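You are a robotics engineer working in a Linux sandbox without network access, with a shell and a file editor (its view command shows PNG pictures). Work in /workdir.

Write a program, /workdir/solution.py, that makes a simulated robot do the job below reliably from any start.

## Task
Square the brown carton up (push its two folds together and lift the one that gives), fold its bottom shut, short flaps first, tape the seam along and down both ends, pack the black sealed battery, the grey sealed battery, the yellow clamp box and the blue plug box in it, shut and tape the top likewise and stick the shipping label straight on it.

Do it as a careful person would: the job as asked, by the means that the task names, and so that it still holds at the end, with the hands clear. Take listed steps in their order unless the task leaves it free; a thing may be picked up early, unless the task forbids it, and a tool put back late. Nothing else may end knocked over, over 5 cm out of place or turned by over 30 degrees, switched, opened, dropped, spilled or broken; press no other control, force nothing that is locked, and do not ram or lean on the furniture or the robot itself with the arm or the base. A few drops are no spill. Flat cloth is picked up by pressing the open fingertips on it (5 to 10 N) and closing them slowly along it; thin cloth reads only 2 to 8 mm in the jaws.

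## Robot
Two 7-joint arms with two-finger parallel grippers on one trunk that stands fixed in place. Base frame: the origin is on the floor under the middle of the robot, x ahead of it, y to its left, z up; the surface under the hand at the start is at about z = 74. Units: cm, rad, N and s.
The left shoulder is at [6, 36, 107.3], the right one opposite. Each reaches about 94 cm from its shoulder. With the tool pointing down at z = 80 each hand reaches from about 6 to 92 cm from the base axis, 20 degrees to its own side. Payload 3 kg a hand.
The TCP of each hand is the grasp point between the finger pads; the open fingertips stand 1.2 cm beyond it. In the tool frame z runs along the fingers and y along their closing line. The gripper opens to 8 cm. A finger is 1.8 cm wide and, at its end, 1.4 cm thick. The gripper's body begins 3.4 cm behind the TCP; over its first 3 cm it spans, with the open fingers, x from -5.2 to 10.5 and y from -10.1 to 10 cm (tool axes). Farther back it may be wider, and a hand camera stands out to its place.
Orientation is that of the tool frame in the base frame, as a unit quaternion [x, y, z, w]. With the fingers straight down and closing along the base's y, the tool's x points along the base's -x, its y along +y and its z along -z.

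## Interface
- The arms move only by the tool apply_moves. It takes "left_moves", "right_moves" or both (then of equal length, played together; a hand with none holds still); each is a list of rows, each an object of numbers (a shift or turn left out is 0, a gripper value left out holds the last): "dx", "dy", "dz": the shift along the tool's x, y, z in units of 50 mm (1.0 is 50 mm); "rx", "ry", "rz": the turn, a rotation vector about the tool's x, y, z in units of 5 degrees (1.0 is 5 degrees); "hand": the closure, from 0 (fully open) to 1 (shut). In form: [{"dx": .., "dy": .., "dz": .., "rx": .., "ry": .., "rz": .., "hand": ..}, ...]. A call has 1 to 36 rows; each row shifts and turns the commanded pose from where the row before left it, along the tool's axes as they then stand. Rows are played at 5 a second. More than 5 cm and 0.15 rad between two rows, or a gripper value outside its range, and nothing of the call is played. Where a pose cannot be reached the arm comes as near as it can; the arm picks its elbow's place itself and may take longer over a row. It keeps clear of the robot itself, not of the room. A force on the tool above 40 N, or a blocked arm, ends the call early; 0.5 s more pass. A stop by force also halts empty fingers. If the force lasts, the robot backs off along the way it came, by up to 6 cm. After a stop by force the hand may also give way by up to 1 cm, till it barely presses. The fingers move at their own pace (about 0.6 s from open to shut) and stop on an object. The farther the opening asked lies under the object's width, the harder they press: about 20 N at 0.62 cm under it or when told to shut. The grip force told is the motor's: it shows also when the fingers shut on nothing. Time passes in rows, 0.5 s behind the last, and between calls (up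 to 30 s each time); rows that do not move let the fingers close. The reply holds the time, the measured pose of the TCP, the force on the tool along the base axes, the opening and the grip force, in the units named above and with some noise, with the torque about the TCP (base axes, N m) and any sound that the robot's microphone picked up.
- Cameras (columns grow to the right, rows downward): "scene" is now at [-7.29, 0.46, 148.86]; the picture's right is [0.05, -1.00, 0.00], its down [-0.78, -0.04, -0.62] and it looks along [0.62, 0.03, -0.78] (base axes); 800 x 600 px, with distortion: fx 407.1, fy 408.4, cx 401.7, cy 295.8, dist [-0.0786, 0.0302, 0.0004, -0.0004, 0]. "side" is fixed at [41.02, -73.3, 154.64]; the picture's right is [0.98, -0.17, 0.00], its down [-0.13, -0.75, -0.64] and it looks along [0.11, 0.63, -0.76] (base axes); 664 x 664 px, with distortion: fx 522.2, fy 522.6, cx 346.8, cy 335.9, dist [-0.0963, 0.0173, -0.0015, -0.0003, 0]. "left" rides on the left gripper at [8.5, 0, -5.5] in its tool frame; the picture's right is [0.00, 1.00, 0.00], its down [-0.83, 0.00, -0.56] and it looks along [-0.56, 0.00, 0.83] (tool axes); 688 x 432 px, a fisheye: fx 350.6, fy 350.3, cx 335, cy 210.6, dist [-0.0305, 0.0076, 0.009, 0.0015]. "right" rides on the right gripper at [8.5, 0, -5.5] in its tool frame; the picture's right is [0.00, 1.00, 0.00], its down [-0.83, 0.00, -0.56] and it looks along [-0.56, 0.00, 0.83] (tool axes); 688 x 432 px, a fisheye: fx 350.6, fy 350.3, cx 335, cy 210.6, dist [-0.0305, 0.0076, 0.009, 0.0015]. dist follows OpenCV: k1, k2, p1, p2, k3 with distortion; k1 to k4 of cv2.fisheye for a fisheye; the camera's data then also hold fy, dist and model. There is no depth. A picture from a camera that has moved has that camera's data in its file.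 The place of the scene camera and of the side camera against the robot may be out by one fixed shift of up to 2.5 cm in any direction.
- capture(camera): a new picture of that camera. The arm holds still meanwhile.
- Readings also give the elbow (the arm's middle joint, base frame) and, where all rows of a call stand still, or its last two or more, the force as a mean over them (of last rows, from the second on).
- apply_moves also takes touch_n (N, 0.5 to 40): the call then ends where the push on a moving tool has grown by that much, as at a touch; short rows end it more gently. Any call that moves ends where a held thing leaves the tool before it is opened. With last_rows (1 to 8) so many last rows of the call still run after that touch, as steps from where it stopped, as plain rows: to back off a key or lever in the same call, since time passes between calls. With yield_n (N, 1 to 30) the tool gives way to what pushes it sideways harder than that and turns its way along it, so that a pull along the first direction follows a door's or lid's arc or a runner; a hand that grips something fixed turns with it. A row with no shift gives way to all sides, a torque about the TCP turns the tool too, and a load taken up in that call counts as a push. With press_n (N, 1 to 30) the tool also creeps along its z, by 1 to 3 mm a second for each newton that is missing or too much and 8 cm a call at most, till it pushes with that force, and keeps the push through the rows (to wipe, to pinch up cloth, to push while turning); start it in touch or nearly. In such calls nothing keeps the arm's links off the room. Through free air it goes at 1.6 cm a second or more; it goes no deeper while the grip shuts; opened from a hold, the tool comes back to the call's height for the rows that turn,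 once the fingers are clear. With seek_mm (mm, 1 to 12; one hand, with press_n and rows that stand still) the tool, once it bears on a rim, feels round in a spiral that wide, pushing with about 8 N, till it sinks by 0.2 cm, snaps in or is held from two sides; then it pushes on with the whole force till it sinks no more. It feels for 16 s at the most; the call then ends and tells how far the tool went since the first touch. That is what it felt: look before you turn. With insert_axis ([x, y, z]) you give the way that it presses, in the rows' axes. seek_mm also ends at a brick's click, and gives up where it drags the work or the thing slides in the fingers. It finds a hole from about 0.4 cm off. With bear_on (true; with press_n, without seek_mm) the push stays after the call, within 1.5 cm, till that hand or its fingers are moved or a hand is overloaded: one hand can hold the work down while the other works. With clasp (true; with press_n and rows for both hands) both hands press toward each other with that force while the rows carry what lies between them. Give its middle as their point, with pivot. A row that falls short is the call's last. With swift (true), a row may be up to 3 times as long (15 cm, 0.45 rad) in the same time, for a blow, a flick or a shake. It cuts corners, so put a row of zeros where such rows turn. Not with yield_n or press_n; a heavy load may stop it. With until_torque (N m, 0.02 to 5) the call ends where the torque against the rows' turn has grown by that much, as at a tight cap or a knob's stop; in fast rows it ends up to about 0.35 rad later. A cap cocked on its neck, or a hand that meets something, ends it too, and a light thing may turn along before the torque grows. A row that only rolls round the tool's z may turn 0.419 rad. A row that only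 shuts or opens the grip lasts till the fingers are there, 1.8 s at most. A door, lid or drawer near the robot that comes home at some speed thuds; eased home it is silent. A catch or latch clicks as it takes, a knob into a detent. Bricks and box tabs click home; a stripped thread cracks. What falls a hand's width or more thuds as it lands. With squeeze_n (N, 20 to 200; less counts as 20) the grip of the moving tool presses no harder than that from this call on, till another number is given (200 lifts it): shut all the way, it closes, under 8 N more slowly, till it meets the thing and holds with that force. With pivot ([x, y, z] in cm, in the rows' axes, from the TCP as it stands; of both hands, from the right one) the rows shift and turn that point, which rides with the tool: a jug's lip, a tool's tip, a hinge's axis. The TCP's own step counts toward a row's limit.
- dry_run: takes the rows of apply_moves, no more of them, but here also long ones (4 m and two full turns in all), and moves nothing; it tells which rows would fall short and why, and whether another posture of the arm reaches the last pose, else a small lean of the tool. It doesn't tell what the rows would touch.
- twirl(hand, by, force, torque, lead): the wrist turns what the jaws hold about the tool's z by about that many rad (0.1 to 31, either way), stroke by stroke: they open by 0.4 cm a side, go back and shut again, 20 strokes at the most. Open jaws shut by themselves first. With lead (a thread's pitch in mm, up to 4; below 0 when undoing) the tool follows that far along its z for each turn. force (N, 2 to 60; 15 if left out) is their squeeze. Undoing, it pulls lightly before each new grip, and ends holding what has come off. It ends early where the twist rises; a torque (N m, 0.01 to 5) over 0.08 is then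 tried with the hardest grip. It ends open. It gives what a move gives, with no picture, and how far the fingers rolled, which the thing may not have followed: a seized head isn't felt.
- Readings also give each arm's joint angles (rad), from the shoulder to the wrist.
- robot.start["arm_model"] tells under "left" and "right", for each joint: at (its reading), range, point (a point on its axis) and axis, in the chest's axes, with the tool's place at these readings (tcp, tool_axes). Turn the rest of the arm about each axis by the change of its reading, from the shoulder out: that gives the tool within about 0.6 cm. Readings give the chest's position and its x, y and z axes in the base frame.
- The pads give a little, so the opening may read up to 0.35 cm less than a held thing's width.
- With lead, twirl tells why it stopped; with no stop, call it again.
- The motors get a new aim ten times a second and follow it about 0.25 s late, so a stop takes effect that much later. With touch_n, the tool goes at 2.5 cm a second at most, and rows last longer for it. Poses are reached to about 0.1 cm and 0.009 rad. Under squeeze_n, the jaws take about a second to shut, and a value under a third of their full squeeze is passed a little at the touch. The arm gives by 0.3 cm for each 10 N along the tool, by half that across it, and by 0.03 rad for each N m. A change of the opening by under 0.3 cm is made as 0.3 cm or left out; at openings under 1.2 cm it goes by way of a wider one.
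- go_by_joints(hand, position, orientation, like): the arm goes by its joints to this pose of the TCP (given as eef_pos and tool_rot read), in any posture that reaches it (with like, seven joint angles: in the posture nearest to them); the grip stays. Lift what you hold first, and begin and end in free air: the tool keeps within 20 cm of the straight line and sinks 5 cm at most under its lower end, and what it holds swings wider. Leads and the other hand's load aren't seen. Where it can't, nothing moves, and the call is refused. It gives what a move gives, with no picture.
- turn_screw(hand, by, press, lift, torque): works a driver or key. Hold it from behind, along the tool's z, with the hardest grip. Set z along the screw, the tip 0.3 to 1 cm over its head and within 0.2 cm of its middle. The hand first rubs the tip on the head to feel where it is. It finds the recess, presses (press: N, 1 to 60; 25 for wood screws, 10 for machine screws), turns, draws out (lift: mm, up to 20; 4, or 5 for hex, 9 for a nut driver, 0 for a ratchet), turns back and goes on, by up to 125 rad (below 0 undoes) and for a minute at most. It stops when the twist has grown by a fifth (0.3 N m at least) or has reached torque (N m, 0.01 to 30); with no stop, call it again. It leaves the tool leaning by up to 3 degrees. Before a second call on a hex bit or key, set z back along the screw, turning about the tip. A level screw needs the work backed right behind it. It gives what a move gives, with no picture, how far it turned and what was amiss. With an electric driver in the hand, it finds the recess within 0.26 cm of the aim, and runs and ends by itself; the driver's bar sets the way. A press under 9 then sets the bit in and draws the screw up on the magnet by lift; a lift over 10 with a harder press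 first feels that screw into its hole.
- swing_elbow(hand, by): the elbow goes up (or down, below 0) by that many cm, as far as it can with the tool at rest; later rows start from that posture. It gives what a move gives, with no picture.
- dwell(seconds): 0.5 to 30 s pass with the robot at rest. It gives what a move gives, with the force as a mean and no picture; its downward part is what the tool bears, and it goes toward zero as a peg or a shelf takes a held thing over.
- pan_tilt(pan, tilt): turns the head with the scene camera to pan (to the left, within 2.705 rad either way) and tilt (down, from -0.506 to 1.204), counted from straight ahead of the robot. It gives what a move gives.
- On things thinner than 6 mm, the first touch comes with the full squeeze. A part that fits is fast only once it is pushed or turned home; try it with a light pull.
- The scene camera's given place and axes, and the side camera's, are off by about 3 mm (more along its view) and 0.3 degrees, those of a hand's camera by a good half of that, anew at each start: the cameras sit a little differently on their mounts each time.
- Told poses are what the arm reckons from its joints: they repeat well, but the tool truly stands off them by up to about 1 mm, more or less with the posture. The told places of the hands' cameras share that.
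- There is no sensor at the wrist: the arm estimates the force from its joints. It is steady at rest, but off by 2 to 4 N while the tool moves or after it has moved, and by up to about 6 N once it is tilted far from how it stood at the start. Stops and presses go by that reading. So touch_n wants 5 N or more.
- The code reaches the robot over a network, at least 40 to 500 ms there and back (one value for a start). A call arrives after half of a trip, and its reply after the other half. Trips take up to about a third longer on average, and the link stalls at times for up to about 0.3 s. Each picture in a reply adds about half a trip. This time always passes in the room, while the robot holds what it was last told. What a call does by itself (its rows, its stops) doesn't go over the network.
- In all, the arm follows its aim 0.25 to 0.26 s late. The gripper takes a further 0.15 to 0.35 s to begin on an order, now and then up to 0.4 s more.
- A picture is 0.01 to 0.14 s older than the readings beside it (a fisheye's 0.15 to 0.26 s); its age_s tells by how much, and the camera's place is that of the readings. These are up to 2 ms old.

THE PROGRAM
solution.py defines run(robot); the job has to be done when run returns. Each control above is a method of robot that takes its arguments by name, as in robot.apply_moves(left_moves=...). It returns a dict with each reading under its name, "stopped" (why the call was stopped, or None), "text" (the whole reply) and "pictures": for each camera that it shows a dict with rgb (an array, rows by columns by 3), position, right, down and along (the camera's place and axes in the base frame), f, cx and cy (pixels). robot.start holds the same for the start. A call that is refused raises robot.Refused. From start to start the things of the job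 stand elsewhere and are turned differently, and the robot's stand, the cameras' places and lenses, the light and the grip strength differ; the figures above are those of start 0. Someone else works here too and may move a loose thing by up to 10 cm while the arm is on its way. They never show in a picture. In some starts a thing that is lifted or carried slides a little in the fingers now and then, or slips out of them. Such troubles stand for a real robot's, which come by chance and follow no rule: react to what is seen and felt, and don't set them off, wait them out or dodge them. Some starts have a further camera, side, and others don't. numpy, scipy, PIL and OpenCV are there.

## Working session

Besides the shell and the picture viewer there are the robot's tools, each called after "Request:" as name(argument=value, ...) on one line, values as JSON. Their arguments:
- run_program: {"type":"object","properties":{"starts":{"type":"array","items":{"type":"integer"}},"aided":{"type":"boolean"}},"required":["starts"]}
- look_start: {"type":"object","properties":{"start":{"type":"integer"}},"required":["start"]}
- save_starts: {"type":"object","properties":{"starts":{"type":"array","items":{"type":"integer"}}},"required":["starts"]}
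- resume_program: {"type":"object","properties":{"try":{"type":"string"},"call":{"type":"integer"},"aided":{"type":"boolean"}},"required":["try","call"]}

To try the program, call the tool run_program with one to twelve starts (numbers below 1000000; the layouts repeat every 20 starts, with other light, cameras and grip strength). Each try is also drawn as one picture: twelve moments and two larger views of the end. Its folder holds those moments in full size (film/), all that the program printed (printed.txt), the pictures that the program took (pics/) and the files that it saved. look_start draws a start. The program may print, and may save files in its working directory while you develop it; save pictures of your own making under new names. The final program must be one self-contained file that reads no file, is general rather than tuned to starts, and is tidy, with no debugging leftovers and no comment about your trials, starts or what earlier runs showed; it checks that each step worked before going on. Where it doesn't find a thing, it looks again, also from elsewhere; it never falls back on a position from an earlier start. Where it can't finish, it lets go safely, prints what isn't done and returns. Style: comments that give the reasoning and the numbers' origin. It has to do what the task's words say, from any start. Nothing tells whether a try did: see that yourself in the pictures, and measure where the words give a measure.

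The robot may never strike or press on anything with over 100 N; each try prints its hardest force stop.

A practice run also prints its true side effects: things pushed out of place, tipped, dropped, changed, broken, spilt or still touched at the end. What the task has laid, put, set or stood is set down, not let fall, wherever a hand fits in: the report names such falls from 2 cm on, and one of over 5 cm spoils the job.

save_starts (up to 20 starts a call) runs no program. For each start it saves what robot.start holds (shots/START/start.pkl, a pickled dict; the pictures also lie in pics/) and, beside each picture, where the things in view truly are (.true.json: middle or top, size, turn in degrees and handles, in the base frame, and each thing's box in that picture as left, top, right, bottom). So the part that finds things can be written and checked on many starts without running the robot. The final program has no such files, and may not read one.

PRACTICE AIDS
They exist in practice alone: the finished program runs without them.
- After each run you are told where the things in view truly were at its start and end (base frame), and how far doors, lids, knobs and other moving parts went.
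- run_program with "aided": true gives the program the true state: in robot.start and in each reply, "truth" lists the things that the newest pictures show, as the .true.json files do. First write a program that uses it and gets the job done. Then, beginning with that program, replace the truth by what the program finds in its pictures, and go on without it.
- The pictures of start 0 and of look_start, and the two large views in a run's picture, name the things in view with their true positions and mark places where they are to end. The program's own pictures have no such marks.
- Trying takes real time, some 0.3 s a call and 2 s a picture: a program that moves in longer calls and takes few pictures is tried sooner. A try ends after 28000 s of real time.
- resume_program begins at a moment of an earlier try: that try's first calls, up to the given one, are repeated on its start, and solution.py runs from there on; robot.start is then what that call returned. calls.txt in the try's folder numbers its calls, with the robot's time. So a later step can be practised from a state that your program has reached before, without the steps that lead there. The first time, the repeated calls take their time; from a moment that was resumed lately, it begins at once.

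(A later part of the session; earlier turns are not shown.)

```bash
cd /workdir && sed -n '/^def cp/,/^def run/p' runs/038_start5/solution.py; sed -n '/^def clasp_pose/,/^def run/p' runs/018_start5/solution.py; ls runs | head -80; for r in 015 016 017 018; do for d in runs/${r}_*; do echo "--- $d"; cut -c1-160 $d/log.txt 2>/dev/null| head -30; done; done
```

```text
def cp(sg,c,half,roll,slope):
    R=rot(Y,roll)@frame(-sg*Y,x=Z)@rot(Y,-slope)
    return at(c+sg*(half+.9*abs(math.sin(math.radians(slope))))*Y,R,(0,0,1.2))
def run(robot):
def clasp_pose(sg,c,half,roll,slope,ax=Y):
    R=rot(ax,roll)@frame(-sg*ax,x=Z)@rot(Y,-slope)
    return at(c+sg*half*ax,R,(0.9*np.sign(slope),0,1.2))
def run(robot):
002_start0
003_start0
004_start0
005_start0
006_start13
007_start13
007_start17
008_start0
008_start1
008_start13
009_start0
009_start1
009_start13
011_start13
011_start33
011_start53
011_start73
012_start13
012_start33
013_start13
013_start33
013_start53
013_start73
014_start13
014_start33
014_start53
014_start73
015_start15
015_start17
015_start33
015_start5
016_start15
016_start5
017_start5
018_start5
019_start5
020_start5
021_start5
022_start5
023_start5
024_start5
025_start5
026_start5
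027_start5
028_start5
029_start5
030_start5
031_start5
032_start5
033_start5
034_start5
035_start5
036_start5
037_start5
038_start5
039_start5
040_start5
041_start5
042_start5
043_start5
044_start5
045_start5
046_start5
047_start5
048_start5
049_start5
050_start0
050_start1
050_start10
050_start12
050_start14
050_start2
050_start3
050_start4
050_start6
050_start7
050_start8
050_start9
--- runs/015_start15
 t=49.8 l [41.98, 9.92, 76.11] F[0.5, 2.3, 2.6] g8.02 r [51.64, -7.48, 77.01] F[0.3, 0.5, 0.3] g8.02 stopped in row 4 (left hand): the force on the tool changed
 t=51.5 l [41.97, 9.9, 76.12] F[0.1, 1.5, 2.2] g8.02 r [51.64, -7.52, 76.56] F[0.0, 0.3, 0.7] g8.02 stopped in row 4 (right hand): the force on the tool changed
pressed C[46.3, 2.1, 74.2] y-61 t0 lw=2 rw=2 | [-1.5, 3.1, 8.9] [-1.8, -1.2, 7.2] 
drag C[46.3, 3.9, 74.2] y-72 t0 lw=2 rw=2 | [-3.0, -0.7, 7.3] [3.9, -3.2, 7.9] 
drag C[46.1, 5.8, 74.2] y-85 t0 lw=2 rw=2 | [-1.3, -1.3, 7.0] [5.1, -0.9, 11.1] 
touch C[46.0, 6.2, 74.2] y-85 t0 lw=2 rw=2 | [-0.7, 2.2, -0.4] [0.9, -2.1, 0.1] row 7 (right hand): F changed by as much as was asked; the commanded pose now l
a0 28.522692112864778
30 C[46.1, 6.3, 74.5] y-85 t1 lw=31 rw=31 | [0.0, 5.6, 0.2] [1.0, -3.4, 1.1] 
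75 C[46.0, 6.3, 74.8] y-85 t1 lw=75 rw=75 | [-0.4, 1.6, -0.9] [1.2, -1.6, 0.3] 
press C[46.0, 6.3, 74.5] y-85 t2 lw=76 rw=76 | [-0.3, 1.7, -1.9] [-0.9, -1.3, 3.0] 
left away C[44.5, 15.2, 74.2] y-89 t0 lw=16 rw=16 | [-0.9, -0.1, -2.1] [-0.5, 0.5, 0.5] 
100 C[44.5, 15.2, 74.2] y-89 t0 lw=16 rw=16 | [-0.5, -0.9, -2.0] [0.0, 0.6, 1.1] 
130 C[44.5, 15.2, 74.2] y-89 t0 lw=16 rw=16 | [0.0, 0.2, -1.6] [0.1, 0.2, 1.7] 
90 C[44.5, 15.2, 74.2] y-89 t0 lw=16 rw=16 | [-0.6, 1.8, -0.6] [0.1, 0.0, 0.5] 
free C[44.5, 15.2, 74.2] y-89 t0 lw=16 rw=16 | [-0.2, 1.4, -1.5] [1.9, 0.1, 0.0] 
again C[44.5, 15.2, 74.2] y-89 t0 lw=16 rw=16 | [-1.1, 0.4, -1.8] [1.5, 2.1, 1.2] 
100 C[44.5, 15.2, 74.2] y-89 t0 lw=16 rw=16 | [0.1, -0.3, -1.3] [0.6, -2.2, -0.1] 
137 C[44.5, 15.2, 74.2] y-89 t0 lw=16 rw=16 | [-0.7, 0.9, -0.4] [-1.2, -0.6, -1.4] 
90 C[44.5, 15.2, 74.2] y-89 t0 lw=16 rw=16 | [-0.5, 1.1, -0.4] [0.5, -0.1, 0.1] 
free C[44.5, 15.2, 74.2] y-89 t0 lw=16 rw=16 | [1.0, 0.2, -2.0] [1.6, -1.7, 0.2] 
again C[44.5, 15.2, 74.2] y-89 t0 lw=16 rw=16 | [-0.9, 0.2, 0.2] [1.5, -0.1, 1.7] 
100 C[44.5, 15.2, 74.2] y-89 t0 lw=16 rw=16 | [-1.5, -0.1, -0.8] [1.2, -1.0, -1.3] 
143 C[44.5, 15.2, 74.2] y-89 t0 lw=16 rw=16 | [1.4, 1.5, -1.4] [2.1, 0.5, -0.7] 
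90 C[44.5, 15.2, 74.2] y-89 t0 lw=16 rw=16 | [0.8, 1.0, -0.9] [0.0, 0.6, 0.7] 
free C[44.5, 15.2, 74.2] y-89 t0 lw=16 rw=16 | [0.4, 0.6, -0.5] [1.7, 1.1, -0.3] 
dwell C[44.5, 15.2, 74.2] y-89 t0 lw=16 rw=16 | [-1.0, 0.3, -0.9] [0.8, 1.0, -0.9] 
near C[44.5, 15.2, 74.2] y-89 t0 lw=16 rw=16 | [-2.6, -0.5, -0.9] [1.8, -5.4, -1.9] 
clasp C[44.5, 15.2, 74.2] y-89 t0 lw=16 rw=16 | [-2.3, -1.1, -0.6] [1.3, -4.7, -1.4] 
turn (45, 17.4) C[44.5, 15.2, 74.2] y-89 t0 lw=16 rw=16 | [-3.2, -0.9, -1.7] [1.4, -4.4, -1.0] 
turn (90, 14.6) C[44.5, 15.2, 74.2] y-90 t0 lw=10 rw=10 | [-3.8, -1.0, -1.6] [0.7, -6.3, -0.7] 
--- runs/015_start17
 t=25.0 l [56.99, 16.75, 76.87] F[-1.8, 1.7, -0.2] g8.01 r [57.92, -2.5, 76.82] F[-0.2, 0.1, -0.5] g8.01 
 t=26.4 l [57.0, 16.75, 76.9] F[-1.7, 1.8, 0.0] g8.01 r [58.0, -2.51, 76.58] F[-0.5, -0.8, 1.2] g8.01 stopped in row 4 (right hand): the force on the tool chang
pressed C[58.0, 8.5, 74.2] y-90 t0 lw=2 | [-1.5, 2.1, 0.1] [-0.1, -1.4, 5.8] 
drag C[57.5, 10.8, 74.2] y-90 t0 lw=2 | [-1.1, 0.5, 0.7] [0.4, -5.4, 8.9] 
drag C[56.5, 13.6, 74.2] y-91 t0 lw=2 | [-1.1, -0.3, 0.0] [0.2, -3.5, 8.7] 
touch C[56.5, 15.1, 74.2] y-91 t0 lw=2 | [0.1, 1.5, -0.5] [-0.3, -0.6, 0.5] 
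a0 27.44492694388211
30 C[56.6, 15.7, 74.2] y-91 t0 lw=2 | [0.0, 1.2, -0.5] [-0.2, 0.4, -0.3] 
--- runs/015_start33
 t=21.0 l [56.89, 36.32, 88.81] F[1.0, -1.1, -1.4] g7.98 r [46.46, -6.99, 95.08] F[1.9, -0.8, 1.4] g8.01 
 t=23.1 l [56.88, 36.32, 88.82] F[0.9, -1.0, -1.3] g7.98 r [46.48, -7.0, 93.25] F[0.7, -2.1, 0.1] g8.01 
pressed C[36.8, 6.6, 74.2] y-91 t0 lw=2 | [-0.2, 0.5, -2.5] [-0.5, -0.5, -1.4] 
drag C[36.8, 6.6, 74.2] y-91 t0 lw=2 | [2.6, -0.1, 0.6] [-1.0, 0.2, -0.7] 
drag C[36.8, 6.6, 74.2] y-91 t0 lw=2 | [0.2, 0.0, -0.7] [1.7, -0.6, 0.2] 
touch C[36.8, 6.6, 74.2] y-91 t0 lw=2 | [-0.5, 0.1, -0.5] [0.0, -0.7, -1.1] 
a0 15.035227434073633
30 C[36.8, 6.6, 74.2] y-91 t0 lw=2 | [0.6, 0.6, 0.4] [-1.4, -1.1, -1.6] 
--- runs/015_start5
 t=18.9 l [48.41, 22.24, 76.12] F[-1.5, 0.1, 0.7] g7.99 r [49.72, 2.26, 77.07] F[-1.2, -0.5, -1.8] g7.99 stopped in row 4 (left hand): the force on the tool cha
 t=20.2 l [48.4, 22.24, 76.12] F[-1.6, -0.3, 0.2] g7.99 r [49.74, 2.29, 76.56] F[0.2, 0.4, -0.2] g7.99 stopped in row 4 (right hand): the force on the tool chan
pressed C[49.0, 13.3, 74.2] y-86 t0 lw=2 | [-3.1, 0.9, 7.5] [-1.4, -1.7, 6.6] 
drag C[49.1, 13.5, 74.2] y-88 t0 lw=2 | [-3.3, -0.3, 8.5] [0.4, -4.3, 5.0] 
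drag C[49.1, 13.9, 74.2] y-89 t0 lw=2 | [-1.1, -1.7, 8.3] [0.6, -4.2, 4.8] 
touch C[49.1, 14.6, 74.2] y-89 t0 lw=2 | [-0.8, 1.1, 0.3] [-1.7, -1.0, -0.8] row 9 (right hand): F changed by as much as was asked; the commanded pose now l
a0 28.27772434299308
30 C[49.0, 14.7, 74.6] y-89 t2 lw=30 | [-1.4, 5.4, -0.9] [-1.9, -5.7, 0.0] 
75 C[49.0, 14.7, 74.8] y-89 t0 lw=75 | [-0.2, 0.8, 0.5] [-0.3, -1.6, -0.3] 
press C[49.0, 14.7, 74.5] y-89 t2 lw=76 | [-0.7, 1.2, 0.9] [0.3, -1.9, -0.1] 
left away C[48.8, 26.8, 74.2] y-88 t0 lw=15 | [-0.8, -0.1, 0.3] [-2.2, -0.2, -1.3] 
100 C[48.8, 26.8, 74.2] y-88 t0 lw=15 | [-1.3, 0.7, 0.9] [-1.1, -0.5, 0.0] 
130 C[48.8, 26.8, 74.2] y-88 t0 lw=15 | [-1.1, 0.4, 0.6] [-1.5, -0.6, 0.1] 
90 C[48.8, 26.8, 74.2] y-88 t0 lw=15 | [-0.8, 1.5, 0.6] [-1.7, 0.6, -0.8] 
free C[48.8, 26.8, 74.2] y-88 t0 lw=15 | [-0.8, 1.4, 0.8] [-1.7, 0.6, -0.8] 
again C[48.8, 26.8, 74.2] y-88 t0 lw=15 | [-1.0, 0.8, 1.2] [-1.1, -0.1, 0.1] 
100 C[48.8, 26.8, 74.2] y-88 t0 lw=15 | [-1.4, 0.5, 1.3] [-1.7, -0.6, -0.4] 
137 C[48.8, 26.8, 74.2] y-88 t0 lw=15 | [-0.6, 0.9, 0.7] [-1.7, -0.3, -0.8] 
90 C[48.8, 26.8, 74.2] y-88 t0 lw=15 | [-0.7, -0.1, 1.3] [-0.8, 0.3, -0.6] 
free C[48.8, 26.8, 74.2] y-88 t0 lw=15 | [-1.0, 0.0, 0.8] [-2.6, 0.9, -0.8] 
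again C[48.8, 26.8, 74.2] y-88 t0 lw=15 | [-0.4, 0.5, 0.7] [-1.5, -0.2, 0.2] 
100 C[48.8, 26.8, 74.2] y-88 t0 lw=15 | [-1.3, 0.4, -0.2] [-1.2, -1.1, -0.9] 
143 C[48.8, 26.8, 74.2] y-88 t0 lw=15 | [-0.3, 1.2, 0.4] [-0.5, -0.8, 0.0] 
90 C[48.8, 26.8, 74.2] y-88 t0 lw=15 | [0.2, 1.8, 0.3] [-2.0, -0.9, -0.2] 
free C[48.8, 26.8, 74.2] y-88 t0 lw=15 | [0.1, 1.7, 0.2] [0.3, 0.3, -0.7] 
dwell C[48.8, 26.8, 74.2] y-88 t0 lw=15 | [0.2, 1.7, 0.2] [-1.2, 0.0, -0.5] 
near C[48.8, 26.8, 74.2] y-88 t0 lw=15 | [0.4, 1.6, -0.2] [-0.6, -1.0, 0.7] 
clasp C[48.8, 26.8, 74.2] y-88 t0 lw=15 | [0.6, 1.7, -0.3] [-0.5, -1.4, -0.4] 
turn (45, 17.4) C[48.8, 26.8, 74.2] y-88 t0 lw=15 | [1.8, 0.5, -0.5] [0.1, -0.1, -0.1] 
turn (90, 14.6) C[48.8, 26.8, 74.2] y-89 t0 lw=11 | [-0.2, 0.6, -0.1] [-0.8, -0.6, 1.0] 
--- runs/016_start15
 t=50.1 l [42.01, 9.92, 76.64] F[1.4, 0.6, -0.3] g8.02 r [51.65, -7.55, 76.98] F[1.0, 1.0, 0.9] g8.02 
pressed C[46.3, 2.1, 74.2] y-61 t0 lw=2 rw=2 | [-3.1, 4.3, 8.3] [-2.1, -0.1, 8.4] 
drag C[51.6, 11.8, 74.2] y-89 t0 lw=2 rw=2 | [-2.1, -2.6, 7.9] [0.5, -1.1, 8.4] 
a0 28.45635205712336
30 C[51.7, 12.4, 74.5] y-89 t2 lw=30 rw=30 | [-1.2, 5.2, -1.2] [0.8, -4.0, 1.8] 
81 C[51.7, 12.2, 74.3] y-89 t1 lw=80 rw=80 | [-0.4, 2.0, -1.0] [-0.2, -2.7, 1.4] 
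press C[51.7, 12.2, 74.2] y-89 t0 lw=81 rw=81 | [0.2, 1.6, -1.1] [-2.1, -3.1, 9.5] 
time_s: 77.9
left_eef_pos: [51.32, 25.89, 75.62]
left_tool_rot: [0.68, 0.691, -0.173, 0.171]
left_force: [0.2, 1.6, -1.1]
left_mean force: [0.07, 1.44, -1.02]
left_wrist_torque: [-0.33, 0.09, -0.16]
left_finger_gap: 6.38
left_finger_force: 0.0
left_joint angles: [-0.668, 0.641, 0.735, 2.466, 0.407, 0.204, -1.991]
left_elbow: [28.1, 46.4, 128.99]
right_eef_pos: [51.77, -3.26, 92.29]
right_tool_rot: [0.701, 0.712, 0.033, -0.034]
right_force: [-2.1, -3.1, 9.5]
right_mean force: [-1.5, -2.87, 7.1]
right_still pressing with: 10
right_wrist_torque: [-0.04, -0.02, -0.03]
right_finger_gap: 6.42
right_finger_force: 0.5
right_joint angles: [0.895, 0.237, -0.29, 2.201, 0.234, 0.672, 1.991]
right_elbow: [17.3, -25.7, 136.21]
right joints allow a turn about the tool's z of: [0.175, -6.283]
chest position: [-0.02, -0.0, 107.29]
chest axes: [[1.0, 0.0, 0.0002], [0.0, 1.0, 0.0], [-0.0002, 0.0, 1.0]]
--- runs/016_start5
 t=16.4 l [48.21, 22.26, 76.54] F[-0.1, -0.2, 1.4] g7.99 r [49.75, 2.35, 76.99] F[-1.5, 0.7, 0.9] g7.99 
pressed C[49.0, 13.3, 74.2] y-86 t0 lw=2 | [-3.4, 0.8, 7.7] [-0.2, -1.1, 6.7] 
drag C[51.6, 14.0, 74.2] y-90 t0 lw=2 | [-4.4, 0.5, 9.3] [-4.7, -2.8, 8.5] 
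a0 28.340008063718365
30 C[51.6, 14.8, 74.6] y-90 t2 lw=29 | [-1.1, 5.5, 0.6] [-0.6, -6.2, -0.4] 
81 C[51.5, 14.5, 74.3] y-90 t0 lw=81 | [-0.1, 2.8, 0.2] [-1.1, -2.2, -0.5] 
press C[51.5, 14.5, 74.2] y-90 t0 lw=81 | [0.7, 3.6, 0.5] [-3.0, -4.7, 10.4] 
time_s: 41.6
left_eef_pos: [51.68, 28.17, 75.6]
left_tool_rot: [0.686, 0.685, -0.172, 0.173]
left_force: [0.7, 3.6, 0.5]
left_mean force: [0.6, 3.44, 0.55]
left_wrist_torque: [-0.3, -0.08, -0.08]
left_finger_gap: 6.38
left_finger_force: 0.0
left_joint angles: [-0.791, 0.677, 0.766, 2.468, 0.18, 0.222, -1.881]
left_elbow: [27.21, 49.38, 128.21]
right_eef_pos: [51.75, -0.9, 92.3]
right_tool_rot: [0.706, 0.707, 0.033, -0.033]
right_force: [-3.0, -4.7, 10.4]
right_mean force: [-2.75, -4.4, 8.09]
right_still pressing with: 10
right_wrist_torque: [0.27, -0.27, 0.03]
right_finger_gap: 6.38
right_finger_force: 0.0
right_joint angles: [0.827, 0.265, -0.188, 2.152, 0.199, 0.681, 2.065]
right_elbow: [17.98, -25.2, 135.7]
right joints allow a turn about the tool's z of: [0.0, -6.283]
chest position: [-0.01, 0.02, 107.3]
chest axes: [[1.0, 0.0, 0.0002], [0.0, 1.0, 0.0], [-0.0002, 0.0, 1.0]]
--- runs/017_start5
start C[51.5, 14.1, 74.2] y-90 t0 lw=135 rw=135 | [-1.3, 0.1, 0.7] [-2.5, -0.9, 2.5] 
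held C[51.5, 14.1, 74.2] y-90 t0 lw=135 rw=135 | [-1.3, 0.1, 0.6] [-2.3, -0.4, 2.0] 
90 C[51.5, 14.0, 74.2] y-90 t0 lw=94 rw=94 | [-1.5, 0.5, 0.0] [-1.1, 0.3, -1.4] 
up 0.2 C[51.5, 14.0, 74.2] y-90 t0 lw=93 rw=93 | [-1.4, 0.4, 0.1] [-1.5, -0.3, -1.9] 
up 0.4 C[51.5, 14.0, 74.2] y-90 t0 lw=93 rw=93 | [-1.4, 0.3, 0.0] [-1.2, 0.3, -0.7] 
up 0.6 C[51.5, 14.0, 74.2] y-90 t0 lw=93 rw=93 | [-1.4, 0.5, 0.0] [-1.3, -0.1, -1.3] 
up 1 C[51.5, 14.0, 74.2] y-90 t0 lw=93 rw=93 | [-1.3, 0.3, 0.1] [-2.6, 0.6, -1.8] 
up 2 C[51.5, 14.0, 74.2] y-90 t0 lw=93 rw=93 | [-1.5, 0.4, 0.1] [-0.9, -1.0, -0.9] 
dwell C[51.5, 14.0, 74.2] y-90 t0 lw=93 rw=93 | [-1.3, 0.3, 0.0] [-0.9, -1.0, -0.9] 
dwell C[51.5, 14.0, 74.2] y-90 t0 lw=93 rw=93 | [-1.4, 0.3, 0.1] [-0.8, -1.1, -1.0] 
dwell C[51.5, 14.0, 74.2] y-90 t0 lw=93 rw=93 | [-1.4, 0.2, 0.1] [-0.7, -1.0, -1.1] 
dwell C[51.5, 14.0, 74.2] y-90 t0 lw=93 rw=93 | [-1.4, 0.3, 0.0] [-0.7, -1.2, -1.0] 
--- runs/018_start5
start C[51.5, 14.0, 74.2] y-90 t0 lw=93 rw=93 | [-1.3, 0.3, 0.0] [-0.9, -1.0, -0.9] 
near C[51.5, 14.0, 74.2] y-90 t0 lw=92 rw=92 | [0.1, 1.5, 0.4] [-0.3, -0.7, 0.5] 
 t=80.8 l [51.66, 28.34, 82.32] F[0.1, 1.5, 0.4] g7.20 r [51.68, -0.31, 82.39] F[-0.3, -0.7, 0.5] g7.20 
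clasp C[51.6, 13.9, 74.2] y-90 t0 lw=90 rw=90 | [0.3, 11.8, 1.7] [0.8, -11.8, 2.0] 
time_s: 82.2
left_eef_pos: [51.68, 27.79, 82.31]
left_tool_rot: [-0.478, 0.627, -0.521, -0.326]
left_force: [0.3, 11.8, 1.7]
left_mean force: [-0.37, 8.34, 0.37]
left_wrist_torque: [-0.2, 0.32, -0.28]
left_finger_gap: 7.2
left_finger_force: 0.8
left_joint angles: [-1.148, 0.848, 0.895, 2.349, 0.901, 0.853, 0.15]
left_elbow: [23.0, 58.1, 124.31]
right_eef_pos: [51.75, 0.27, 82.34]
right_tool_rot: [0.478, 0.628, 0.522, -0.324]
right_force: [0.8, -11.8, 2.0]
right_mean force: [0.32, -7.83, 1.4]
right_wrist_torque: [0.3, 0.09, 0.55]
right_finger_gap: 7.21
right_finger_force: 0.3
right_joint angles: [0.806, 0.635, -0.386, 2.22, 2.098, 1.346, 0.037]
right_elbow: [25.51, -20.2, 128.21]
left joints allow a turn about the tool's z of: [4.712, -2.094]
right joints allow a turn about the tool's z of: [2.094, -4.189]
chest position: [0.0, 0.02, 107.3]
chest axes: [[1.0, 0.0, 0.0001], [0.0, 1.0, 0.0], [-0.0001, 0.0, 1.0]]
head pan, tilt: [0.194, 0.815]
 t=83.4 l [51.68, 27.79, 82.31] F[0.3, 12.1, 1.5] g7.20 r [51.75, 0.27, 82.34] F[0.6, -11.4, 2.1] g7.21 
turn (45, 17.4) C[45.4, 14.0, 85.2] y-90 t45 lw=90 rw=90 | [-0.2, 12.3, -1.1] [-1.1, -11.5, -1.3] 
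```

```bash
cd /workdir && for r in 038 039 042 044 045 ; do for d in runs/${r}_*; do echo "--- $d"; cut -c1-170 $d/log.txt 2>/dev/null| head -48; done; done
```

```text
--- runs/038_start5
{'centre': [49.3, -30.9, 76.9], 'yaw': 35.0, 'tilt': 0, 'size': [30.7, 12.5, 5.8], 'handles': [[42.7, -37.7, 76.9]]}
pre B[49.6, 3.3, 92.1] y180 fb=90 kb=90 kt=2 rb=90 | [-0.4, 0.8, -0.9] [-0.7, -0.5, -0.5] 
    [-1.527, 1.471, 1.339, 2.553, -0.777, 0.604, -1.133] [1.796, -1.468, -1.819, 2.531, -0.895, 0.464, -0.963] {'centre': [49.7, 11.9, 87.6], 'yaw': 180.0, 'tilt': 90, 's
near B[49.6, 3.3, 92.1] y180 fb=90 kb=90 kt=2 rb=90 | [-0.3, 1.1, 1.0] [-0.1, -0.6, 0.5] 
    [-1.309, 1.478, 1.148, 2.487, -0.885, 0.4, -1.122] [2.03, -1.473, -2.002, 2.429, -0.998, 0.269, -0.939] {'centre': [49.7, 11.9, 87.6], 'yaw': 180.0, 'tilt': 90, 'size
clasp B[49.8, 3.2, 92.1] y180 fb=90 kb=90 kt=2 rb=90 | [-1.7, 14.5, 0.3] [-1.0, -12.4, 0.3] 
    [-1.276, 1.466, 1.145, 2.482, -0.892, 0.367, -1.098] [2.065, -1.461, -2.005, 2.417, -1.004, 0.243, -0.913] {'centre': [49.8, 11.9, 87.6], 'yaw': 180.0, 'tilt': 90, 's
90 fb=90 kb=90 kt=2 rb=90 | [0.4, 12.7, 3.8] [0.8, -13.7, -4.5] 
    [-1.285, 1.522, 1.161, 2.41, 0.264, 0.572, -0.616] [2.042, -1.504, -1.934, 2.388, 0.464, 0.422, -0.731] {'centre': [52.6, 11.8, 86.6], 'yaw': 70.0, 'tilt': 89, 'size'
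180 TILT87 fb=90 kb=90 kt=2 rb=90 | [-1.0, 12.5, 1.8] [-0.7, -11.5, 0.3] 
    [-1.016, 1.018, 1.133, 2.443, 0.855, 0.396, 0.639] [2.288, -1.068, -1.972, 2.375, 1.047, 0.291, 0.541] {'centre': [49.1, 11.8, 79.2], 'yaw': 0.0, 'tilt': 87, 'size': 
down fb=90 kb=90 kt=2 rb=90 | [-0.8, 10.0, 5.7] [1.7, -12.1, 4.8] 
    [-0.998, 1.045, 1.108, 2.429, 0.852, 0.386, 0.614] [2.3, -1.089, -1.991, 2.363, 1.038, 0.288, 0.525] {'centre': [49.2, 11.9, 79.2], 'yaw': 0.0, 'tilt': 90, 'size': [2
free fb=90 kb=90 kt=2 rb=90 | [0.1, -0.5, -0.5] [-0.3, -0.2, -0.3] 
    [-1.009, 1.028, 1.1, 2.433, 0.841, 0.408, 0.621] [2.29, -1.075, -2.004, 2.372, 1.025, 0.309, 0.534] {'centre': [49.1, 11.9, 79.2], 'yaw': 0.0, 'tilt': 90, 'size': [24
away fb=90 kb=90 kt=2 rb=90 | [-0.5, 0.3, 0.3] [-0.5, 0.4, 0.0] 
    [-1.176, 0.85, 1.185, 2.498, 0.822, 0.565, 0.703] [2.117, -0.89, -1.918, 2.466, 0.986, 0.447, 0.648] {'centre': [49.1, 11.9, 79.2], 'yaw': 0.0, 'tilt': 90, 'size': [2
 fb=90 kb=90 kt=2 rb=90 w=87 | [-0.5, 0.3, 0.3] [-0.5, 0.4, 0.0] 
{'name': 'brown carton', 'centre': [49.1, 11.9, 79.2]}
{'name': 'brown carton front top flap', 'centre': [49.1, 12.0, 88.6], 'pivot': [49.1, 11.9, 84.3]}
{'name': 'brown carton back top flap', 'centre': [49.8, -5.3, 88.6], 'pivot': [49.8, -5.4, 84.3]}
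{'name': 'brown carton back wall', 'centre': [49.8, -5.4, 79.2], 'pivot': [61.8, -5.2, 79.2]}
{'name': 'brown carton front bottom flap', 'centre': [49.1, 7.6, 74.2], 'pivot': [49.1, 11.9, 74.2]}
{'name': 'brown carton back bottom flap', 'centre': [49.8, -1.1, 74.2], 'pivot': [49.8, -5.4, 74.2]}
{'name': 'brown carton left top flap', 'centre': [37.3, 3.2, 88.2], 'pivot': [37.3, 3.2, 83.9]}
{'name': 'brown carton right top flap', 'centre': [61.6, 3.3, 88.2], 'pivot': [61.6, 3.3, 83.9]}
{'name': 'brown carton left wall', 'centre': [37.3, 3.2, 79.2], 'pivot': [37.8, -5.3, 79.2]}
{'name': 'brown carton right wall', 'centre': [61.6, 3.2, 79.2], 'pivot': [61.1, 11.7, 79.2]}
{'name': 'brown carton right bottom flap', 'centre': [57.3, 3.1, 74.6], 'pivot': [61.6, 3.3, 74.6]}
--- runs/039_start5
up fb=90 kb=90 kt=2 rb=90 w=87 | [-1.1, -0.9, -0.3] [-2.2, -0.3, -0.2] 
down fb=90 kb=90 kt=2 rb=90 w=87 | [-0.9, -0.4, 0.5] [-1.6, 1.1, 0.5] 
62 fb=90 kb=90 kt=-61 rb=90 w=87 | [-0.8, 1.5, 2.7] [-0.8, -0.9, 4.6] 
32 fb=90 kb=90 kt=-32 rb=90 w=87 | [-1.8, -0.3, 1.4] [-0.4, -0.8, 1.1] 
off fb=90 kb=90 kt=-32 rb=90 w=87 | [0.0, 0.5, -0.2] [-0.1, 0.4, -0.5] 
splayed fb=90 kt=-32 rb=90 w=87 | [0.0, 0.5, -0.2] [-0.1, 0.4, -0.5] 
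[49.4   3.25 74.  ] 0.0
over kb=90 kt=-32 w=87 | [-0.3, 1.1, 1.5] [-1.2, 0.3, -1.1] 
yellow clamp box weight [ 0.4  0.8 -1. ] 4.97
above kb=90 kt=-32 rb=90 w=87 | [-1.3, 0.9, -1.7] [-1.6, -0.1, -0.5] 
in fb=90 kb=90 kt=-32 lb=90 rb=90 w=87 | [-1.5, 0.5, -2.2] [-0.8, 0.6, -0.6] 
set fb=90 kb=90 kt=-32 lb=90 rb=90 w=87 | [-0.2, -0.4, -1.3] [-0.7, 0.5, -0.8] 
roll fb=90 kb=90 kt=-32 lb=90 rb=90 w=87 | [-0.9, -0.3, 0.4] [-0.7, 0.4, 0.2] 
low fb=90 kb=90 kt=-32 lb=90 rb=90 w=87 | [-2.1, -0.1, 3.4] [-0.7, 0.2, 0.1] 
push B[51.9, 3.1, 74.8] y-1 fb=90 kb=90 kt=-32 lb=90 lt=-2 rb=90 w=87 | [-8.9, -0.9, 20.7] [0.2, 0.6, -0.1] 
open B[52.1, 3.1, 74.8] y-1 fb=90 kb=90 kt=-32 lb=90 lt=-4 rb=90 w=87 | [0.5, -1.4, 2.0] [-1.3, 0.9, -1.1] row 4 (left hand): F passed its limit at 42 N (the readings
out kb=90 kt=-32 lb=90 lt=-1 w=87 | [-0.2, -0.3, 1.0] [-0.4, 0.3, -0.8] 
{'centre': [51.8, 0.3, 76.3], 'yaw': -89.0, 'tilt': 0, 'size': [8.5, 5.0, 4.0]}
over B[50.8, 3.0, 74.8] y-2 fb=90 kb=90 kt=-32 rb=90 | [0.4, 1.6, 0.4] [-1.3, 0.0, -1.2] 
blue plug box weight [0.9 0.3 0.6] 0.0
above B[50.8, 3.0, 74.8] y-2 kb=90 kt=-32 lt=-1 w=87 | [0.2, 0.1, 0.9] [-1.0, 0.6, -0.3] 
in B[50.4, 2.9, 74.8] y-2 fb=90 kb=90 kt=-32 lb=90 lt=-3 rb=90 w=87 | [0.8, -0.4, 0.5] [-1.2, 0.1, -0.5] 
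set B[50.3, 2.9, 74.8] y-2 fb=90 kb=90 kt=-32 lb=90 lt=-3 rb=90 w=87 | [0.2, -0.1, 1.5] [-1.3, 0.1, -0.5] 
roll B[50.2, 2.9, 74.8] y-2 fb=90 kb=90 kt=-32 lb=90 rb=90 | [1.1, -0.5, -0.3] [-0.5, 0.2, -1.3] 
low B[50.3, 2.9, 74.8] y-2 fb=90 ft=2 kb=90 kt=-32 lb=90 rb=90 | [1.1, 0.7, -0.1] [-0.1, 0.4, 0.4] row 4 (left hand): the arm was blocked (forearm on something outside); 
--- runs/042_start5
52 fb=90 kb=90 kt=-52 rb=90 w=87 | [-2.3, -1.1, 1.5] [2.2, 1.2, -0.2] 
off TILT92 kb=90 kt=-50 rb=90 w=87 | [0.3, -1.5, -0.3] [1.1, 0.3, -0.1] 
 kb=90 kt=-50 lb=90 rb=90 w=87 | [0.3, -1.5, -0.3] [1.1, 0.3, -0.1] 
(array([49.25,  3.35, 74.  ]), 0.0)
yellow clamp box weight [ 0.5  0.1 -2.3] 4.98
in TILT96 fb=90 kb=90 kt=-45 lb=90 rb=90 w=87 | [-1.6, 0.8, -1.4] [-1.3, -0.2, -0.5] 
set TILT92 fb=90 kb=90 kt=-50 lb=90 rb=90 w=87 | [-2.6, -3.3, 5.4] [1.1, 4.3, -0.8] 
mid TILT92 fb=90 kb=90 kt=-49 lb=90 rb=90 w=87 | [-1.2, 0.9, 0.2] [0.5, 1.8, -0.1] 
push fb=90 kb=90 kt=-51 lb=90 rb=90 w=87 | [-3.4, -0.7, 6.8] [2.9, 3.6, -0.4] 
open fb=90 kb=90 kt=-50 lb=90 rb=90 w=87 | [-0.1, -0.1, 1.6] [0.5, 0.8, 1.5] 
{'centre': [58.6, -0.3, 76.8], 'yaw': -92.0, 'tilt': 1, 'size': [8.5, 5.0, 4.0]}
blue plug box weight [-0.7 -0.6 -0.7] 4.21
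in B[48.9, 3.4, 74.9] y0 fb=90 kb=90 kt=-51 lb=90 rb=90 w=87 | [-0.1, -0.1, 0.7] [-1.4, 0.0, 0.8] 
set B[48.9, 3.4, 74.9] y0 fb=90 kb=89 kt=-51 lb=90 rb=90 w=87 | [-2.3, 0.2, 1.4] [-0.9, -0.1, 0.4] 
push B[48.9, 3.4, 74.9] y0 fb=90 kb=89 kt=-51 lb=90 rb=90 w=87 | [-0.3, -0.6, 0.5] [-0.4, 0.6, 0.2] 
open B[48.9, 3.4, 74.9] y0 fb=90 kb=89 kt=-51 lb=90 rb=90 w=87 | [-0.2, 0.1, 0.2] [-1.3, 0.3, 1.3] 
{'centre': [40.3, 0.4, 77.0], 'yaw': -89.0, 'tilt': 1, 'size': [8.0, 4.5, 4.5]}
black sealed battery weight [-1.2 -0.6 -6.2] 4.28
in B[48.9, 3.4, 74.9] y0 fb=90 kb=89 kt=-51 lb=90 rb=90 w=87 | [-0.5, -0.2, -5.3] [-1.2, -0.5, 1.5] 
set B[48.9, 3.4, 74.9] y0 fb=90 kb=89 kt=-51 lb=90 rb=90 w=87 | [-1.2, 0.1, -4.6] [-1.1, -0.3, 1.1] 
{'centre': [45.3, 0.5, 77.7], 'yaw': 92.0, 'tilt': 1, 'size': [9.7, 4.3, 5.8]}
grey sealed battery weight [ 0.7  0.2 -1.6] 2.48
in B[48.9, 3.3, 74.9] y0 fb=90 kb=89 kt=-51 lb=90 rb=90 | [-1.3, 4.8, 6.5] [-0.6, -0.4, 1.4] 
set B[48.9, 3.3, 74.9] y0 fb=90 kb=89 kt=-51 lb=90 rb=90 | [6.7, 6.7, 24.9] [0.1, -0.9, 1.3] 
{'centre': [51.6, 0.6, 77.3], 'yaw': -89.0, 'tilt': 0, 'size': [9.7, 2.5, 5.8]}
40 B[48.9, 3.3, 74.9] y0 kb=90 kt=-38 lb=90 rb=90 rt=-2 w=87 | [0.2, 1.1, 1.5] [1.3, 0.2, 0.2] 
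off B[48.9, 3.3, 74.9] y0 kb=90 kt=-34 rt=-2 w=87 | [-1.2, 0.2, 1.0] [-0.1, 0.6, -0.4] 
 B[48.9, 3.3, 74.9] y0 kb=90 kt=-34 rt=-2 w=87 | [-1.2, 0.2, 1.0] [-0.1, 0.6, -0.4] 
{'centre': [45.1, 0.5, 77.6], 'yaw': 92.0, 'tilt': 1, 'size': [9.7, 4.3, 5.8]}
{'centre': [51.6, 0.6, 77.3], 'yaw': -89.0, 'tilt': 0, 'size': [9.7, 2.5, 5.8]}
{'centre': [58.6, -0.4, 76.8], 'yaw': -92.0, 'tilt': 1, 'size': [8.5, 5.0, 4.0]}
{'centre': [40.3, 0.4, 77.0], 'yaw': -89.0, 'tilt': 1, 'size': [8.0, 4.5, 4.5]}
--- runs/044_start5
park B[48.9, 3.3, 74.9] y0 kb=90 kt=-34 rt=-2 w=87 | [-0.2, -0.4, 0.1] [-0.8, 0.8, -1.0] 
108 B[48.9, 3.3, 74.8] y0 fb=90 kb=90 kt=-34 lb=90 rb=90 rt=115 | [-0.2, -0.6, 1.2] [0.6, 0.7, 2.6] 
up B[48.9, 3.3, 74.8] y0 fb=90 kb=90 kt=-34 rb=90 rt=66 | [-0.4, -0.5, 0.6] [-0.4, 0.4, -1.0] 
    [-0.684, -0.384, 0.902, 2.466, 0.368, 0.953, -0.826] [0.827, 0.297, -0.195, 2.023, 0.543, 0.689, 1.82]
108 B[48.9, 3.3, 74.8] y0 fb=90 kb=90 kt=-34 lb=90 lt=112 rt=82 w=87 | [-1.1, 0.5, -0.3] [0.4, 0.3, 6.7] 
up B[48.9, 3.3, 74.8] y0 fb=90 kb=90 kt=-34 lb=90 lt=64 rt=66 w=87 | [-1.4, 0.5, -0.1] [-0.9, 0.1, -1.5] 
    [-0.682, -0.382, 0.901, 2.466, 0.368, 0.953, -0.826] [0.951, 0.066, -0.164, 2.353, 0.522, 0.534, 1.936]
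hold B[48.9, 3.3, 74.8] y0 fb=90 kb=90 kt=-34 lb=90 lt=93 rb=90 rt=94 | [-1.4, -0.1, 0.2] [-1.8, -0.7, 2.5] 
over B[48.9, 3.3, 74.8] y0 fb=90 kb=90 kt=-34 lb=90 lt=93 rb=90 rt=94 | [0.0, 0.3, 1.5] [-2.1, 1.0, 2.1] 
    [-0.309, -0.466, 1.108, 2.78, 1.021, 0.4, -0.705] [0.824, 0.377, -0.124, 2.236, 1.026, 0.438, 1.361]
44 B[48.9, 3.3, 74.8] y0 fb=90 ft=46 kb=90 kt=-34 lt=93 rb=90 rt=94 w=87 | [-2.0, -1.1, 9.2] [-1.1, 0.5, 3.5] 
out B[48.9, 3.3, 74.8] y0 fb=90 ft=46 kt=-34 lb=90 lt=89 rt=85 w=87 | [-2.1, -1.3, 8.8] [-0.4, 0.5, 0.2] 
89 B[48.9, 3.3, 74.8] y0 fb=90 ft=89 kb=90 kt=-34 lb=90 lt=90 rt=90 w=87 | [0.2, -2.1, 3.9] [0.1, 0.4, -0.7] 
over B[48.9, 3.3, 74.8] y0 fb=90 ft=49 kb=90 kt=-34 lb=90 lt=89 rt=85 w=87 | [0.2, 0.5, 0.9] [-0.4, 0.1, -0.2] 
down B[48.9, 3.3, 74.8] y0 fb=90 ft=87 kb=90 kt=-34 lb=90 lt=90 rt=90 w=87 | [-2.4, -0.2, 5.1] [-0.6, 0.1, -0.2] 
press B[48.9, 3.3, 74.8] y0 fb=90 ft=90 kb=90 kt=-34 lb=90 lt=90 rt=90 w=87 | [-0.6, 3.0, 7.6] [-0.5, 0.0, -0.3] 
    [-0.162, 0.321, 0.768, 2.45, 0.937, 0.276, -1.904] [0.658, 0.283, -0.393, 2.332, 1.438, 0.939, 0.707]
0 B[48.9, 3.3, 74.8] y0 fb=90 ft=90 kb=90 kt=-1 lb=90 lt=90 rt=90 w=87 | [0.0, 3.2, 6.6] [-1.7, -3.4, -0.8] 
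45 B[48.9, 3.4, 74.8] y0 fb=90 ft=90 kb=90 kt=43 lb=90 lt=90 rt=90 w=87 | [-1.0, 5.4, 7.0] [-0.1, -7.5, 0.6] 
88 B[48.9, 3.4, 74.8] y0 fb=90 ft=90 kt=88 lt=90 rb=90 rt=90 w=87 | [-0.5, 3.0, 7.6] [0.9, 1.8, 5.4] 
free B[48.9, 3.4, 74.8] y0 fb=90 ft=53 kt=50 lb=90 lt=89 rt=89 w=87 | [-0.3, 1.1, -1.0] [-0.3, -1.5, -0.7] 
free B[48.9, 3.4, 74.8] y0 fb=90 ft=53 kt=50 lb=90 lt=89 rt=89 w=87 | [1.5, -0.2, 0.0] [-1.0, 0.2, -0.6] 
{'centre': [49.3, -30.9, 76.9], 'yaw': 35.0, 'tilt': 0, 'size': [30.7, 12.5, 5.8], 'handles': [[42.7, -37.7, 76.9]]} (array([48.9,  3.4, 74. ]), 0.0)
--- runs/045_start5
press B[48.9, 3.4, 74.8] y0 fb=90 ft=90 kb=90 kt=90 lb=90 lt=90 w=87 | [-4.2, 6.5, 11.2] [-1.9, 1.0, -0.5] 
there B[49.0, 3.3, 74.8] y1 fb=90 ft=90 kb=90 kt=90 lb=90 lt=90 w=87 | [-5.1, 7.5, 13.8] [0.5, -1.5, -3.3] 
      [15.  -0.  -4.9] ('lean 7', array([14.8,  0. , -5.1])) None [0.695, 0.627, -0.421, 1.836, 1.991, 1.515, 0.62]
wall B[49.0, 3.3, 74.8] y1 fb=90 ft=90 kb=90 kt=90 lb=90 lt=90 w=87 | [-5.1, 7.3, 13.6] [5.9, 0.0, -5.2] 
      [13.9 -0.  -4.9] ('lean 9', array([13.7, -0.1, -5.1])) rip [0.709, 0.581, -0.415, 1.902, 1.988, 1.508, 0.56]
half B[49.0, 3.3, 74.8] y1 fb=90 ft=90 kb=90 kt=90 lb=90 lt=90 w=87 | [-4.8, 7.3, 13.6] [1.0, -1.4, 3.1] 
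      [1.1 0.  1.3] ('lean 7', array([0.8, 0.1, 1.1])) rip, rip, rip, rip, rip [0.824, 0.166, -0.393, 2.307, 1.957, 1.346, 0.513]
aside B[49.0, 3.3, 74.8] y1 fb=90 ft=90 kb=90 kt=90 lb=90 lt=90 rt=90 w=87 | [-2.9, 1.0, 5.9] [0.5, -0.5, 4.6] 
      [1.1 0.1 1.3] ('lean 7', array([0.8, 0.1, 1.1])) None [0.824, 0.166, -0.391, 2.307, 1.957, 1.346, 0.515]
-12 B[49.0, 3.3, 74.8] y1 fb=90 ft=90 kb=90 kt=90 lb=90 lt=90 rt=90 w=87 | [-5.6, 5.0, 12.9] [0.1, -1.1, 0.3] 
      [-12.1   0.    1.2] ('lean 50', array([-12.2,   0.1,   1.1])) None [0.983, -0.257, -0.106, 2.939, 2.393, 1.206, -0.593]
corner B[49.0, 3.3, 74.8] y1 fb=90 ft=90 kb=90 kt=90 lb=90 lt=90 rt=90 w=87 | [-5.0, 4.4, 12.2] [-2.6, -1.0, -4.5] 
      [-13.5  -0.1  -1.9] ('lean 53', array([-13.6,   0. ,  -2.2])) rip [0.997, -0.126, -0.077, 2.967, 2.47, 1.326, -0.761]
down B[49.0, 3.3, 74.8] y1 fb=90 ft=90 kb=90 kt=90 lb=90 lt=90 rt=90 w=87 | [-4.4, 4.8, 15.6] [-4.5, -1.4, -3.9] 
      [-13.4   0.   -7.3] ('lean 53', array([-13.6,   0. ,  -7.6])) rip, snap, rip [0.972, 0.129, -0.08, 2.916, 2.463, 1.501, -0.871]
cut B[49.2, 3.2, 74.8] y1 fb=90 ft=90 kb=90 kt=90 lb=90 lt=90 rt=90 w=87 | [1.6, 3.7, 13.2] [-11.5, -1.2, -0.5] 
      [-14.    0.2  -7.1] ('lean 37', array([-14.3,   0.2,  -7.4])) None [0.913, 0.021, -0.119, 2.873, 2.339, 1.4, -0.476]
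off B[49.2, 3.2, 74.8] y1 fb=90 ft=90 kb=90 kt=90 lb=90 lt=90 rt=90 w=87 | [0.4, 4.7, 14.3] [0.9, -1.4, -5.2] 
      [-17.8  -3.9   3.1] ('lean 34', array([-18.2,  -3.8,   2.8])) snap [1.326, -0.656, -0.506, 3.03, 2.264, 0.86, -0.325]
back B[49.2, 3.2, 74.8] y1 fb=90 ft=90 kt=90 lb=90 lt=90 rt=90 w=87 | [-0.6, -0.1, -1.0] [-0.3, 0.2, -5.5] 
      [ 14.4 -30.3  -6.5] ('lean 89', array([ 14.3, -34.4, -11. ])) None [2.267, -0.421, -2.454, 2.621, -0.963, 0.319, 0.096]
{'centre': [49.2, -31.2, 76.9], 'yaw': 35.0, 'tilt': 0, 'size': [30.7, 12.5, 5.8], 'handles': [[42.5, -37.9, 76.9]]}
SHORT ['left hand out of reach, approached as far as the arm can: row 8 (row 8: the arm is stretched; short by 3.1 cm and 0.105 rad)']
```

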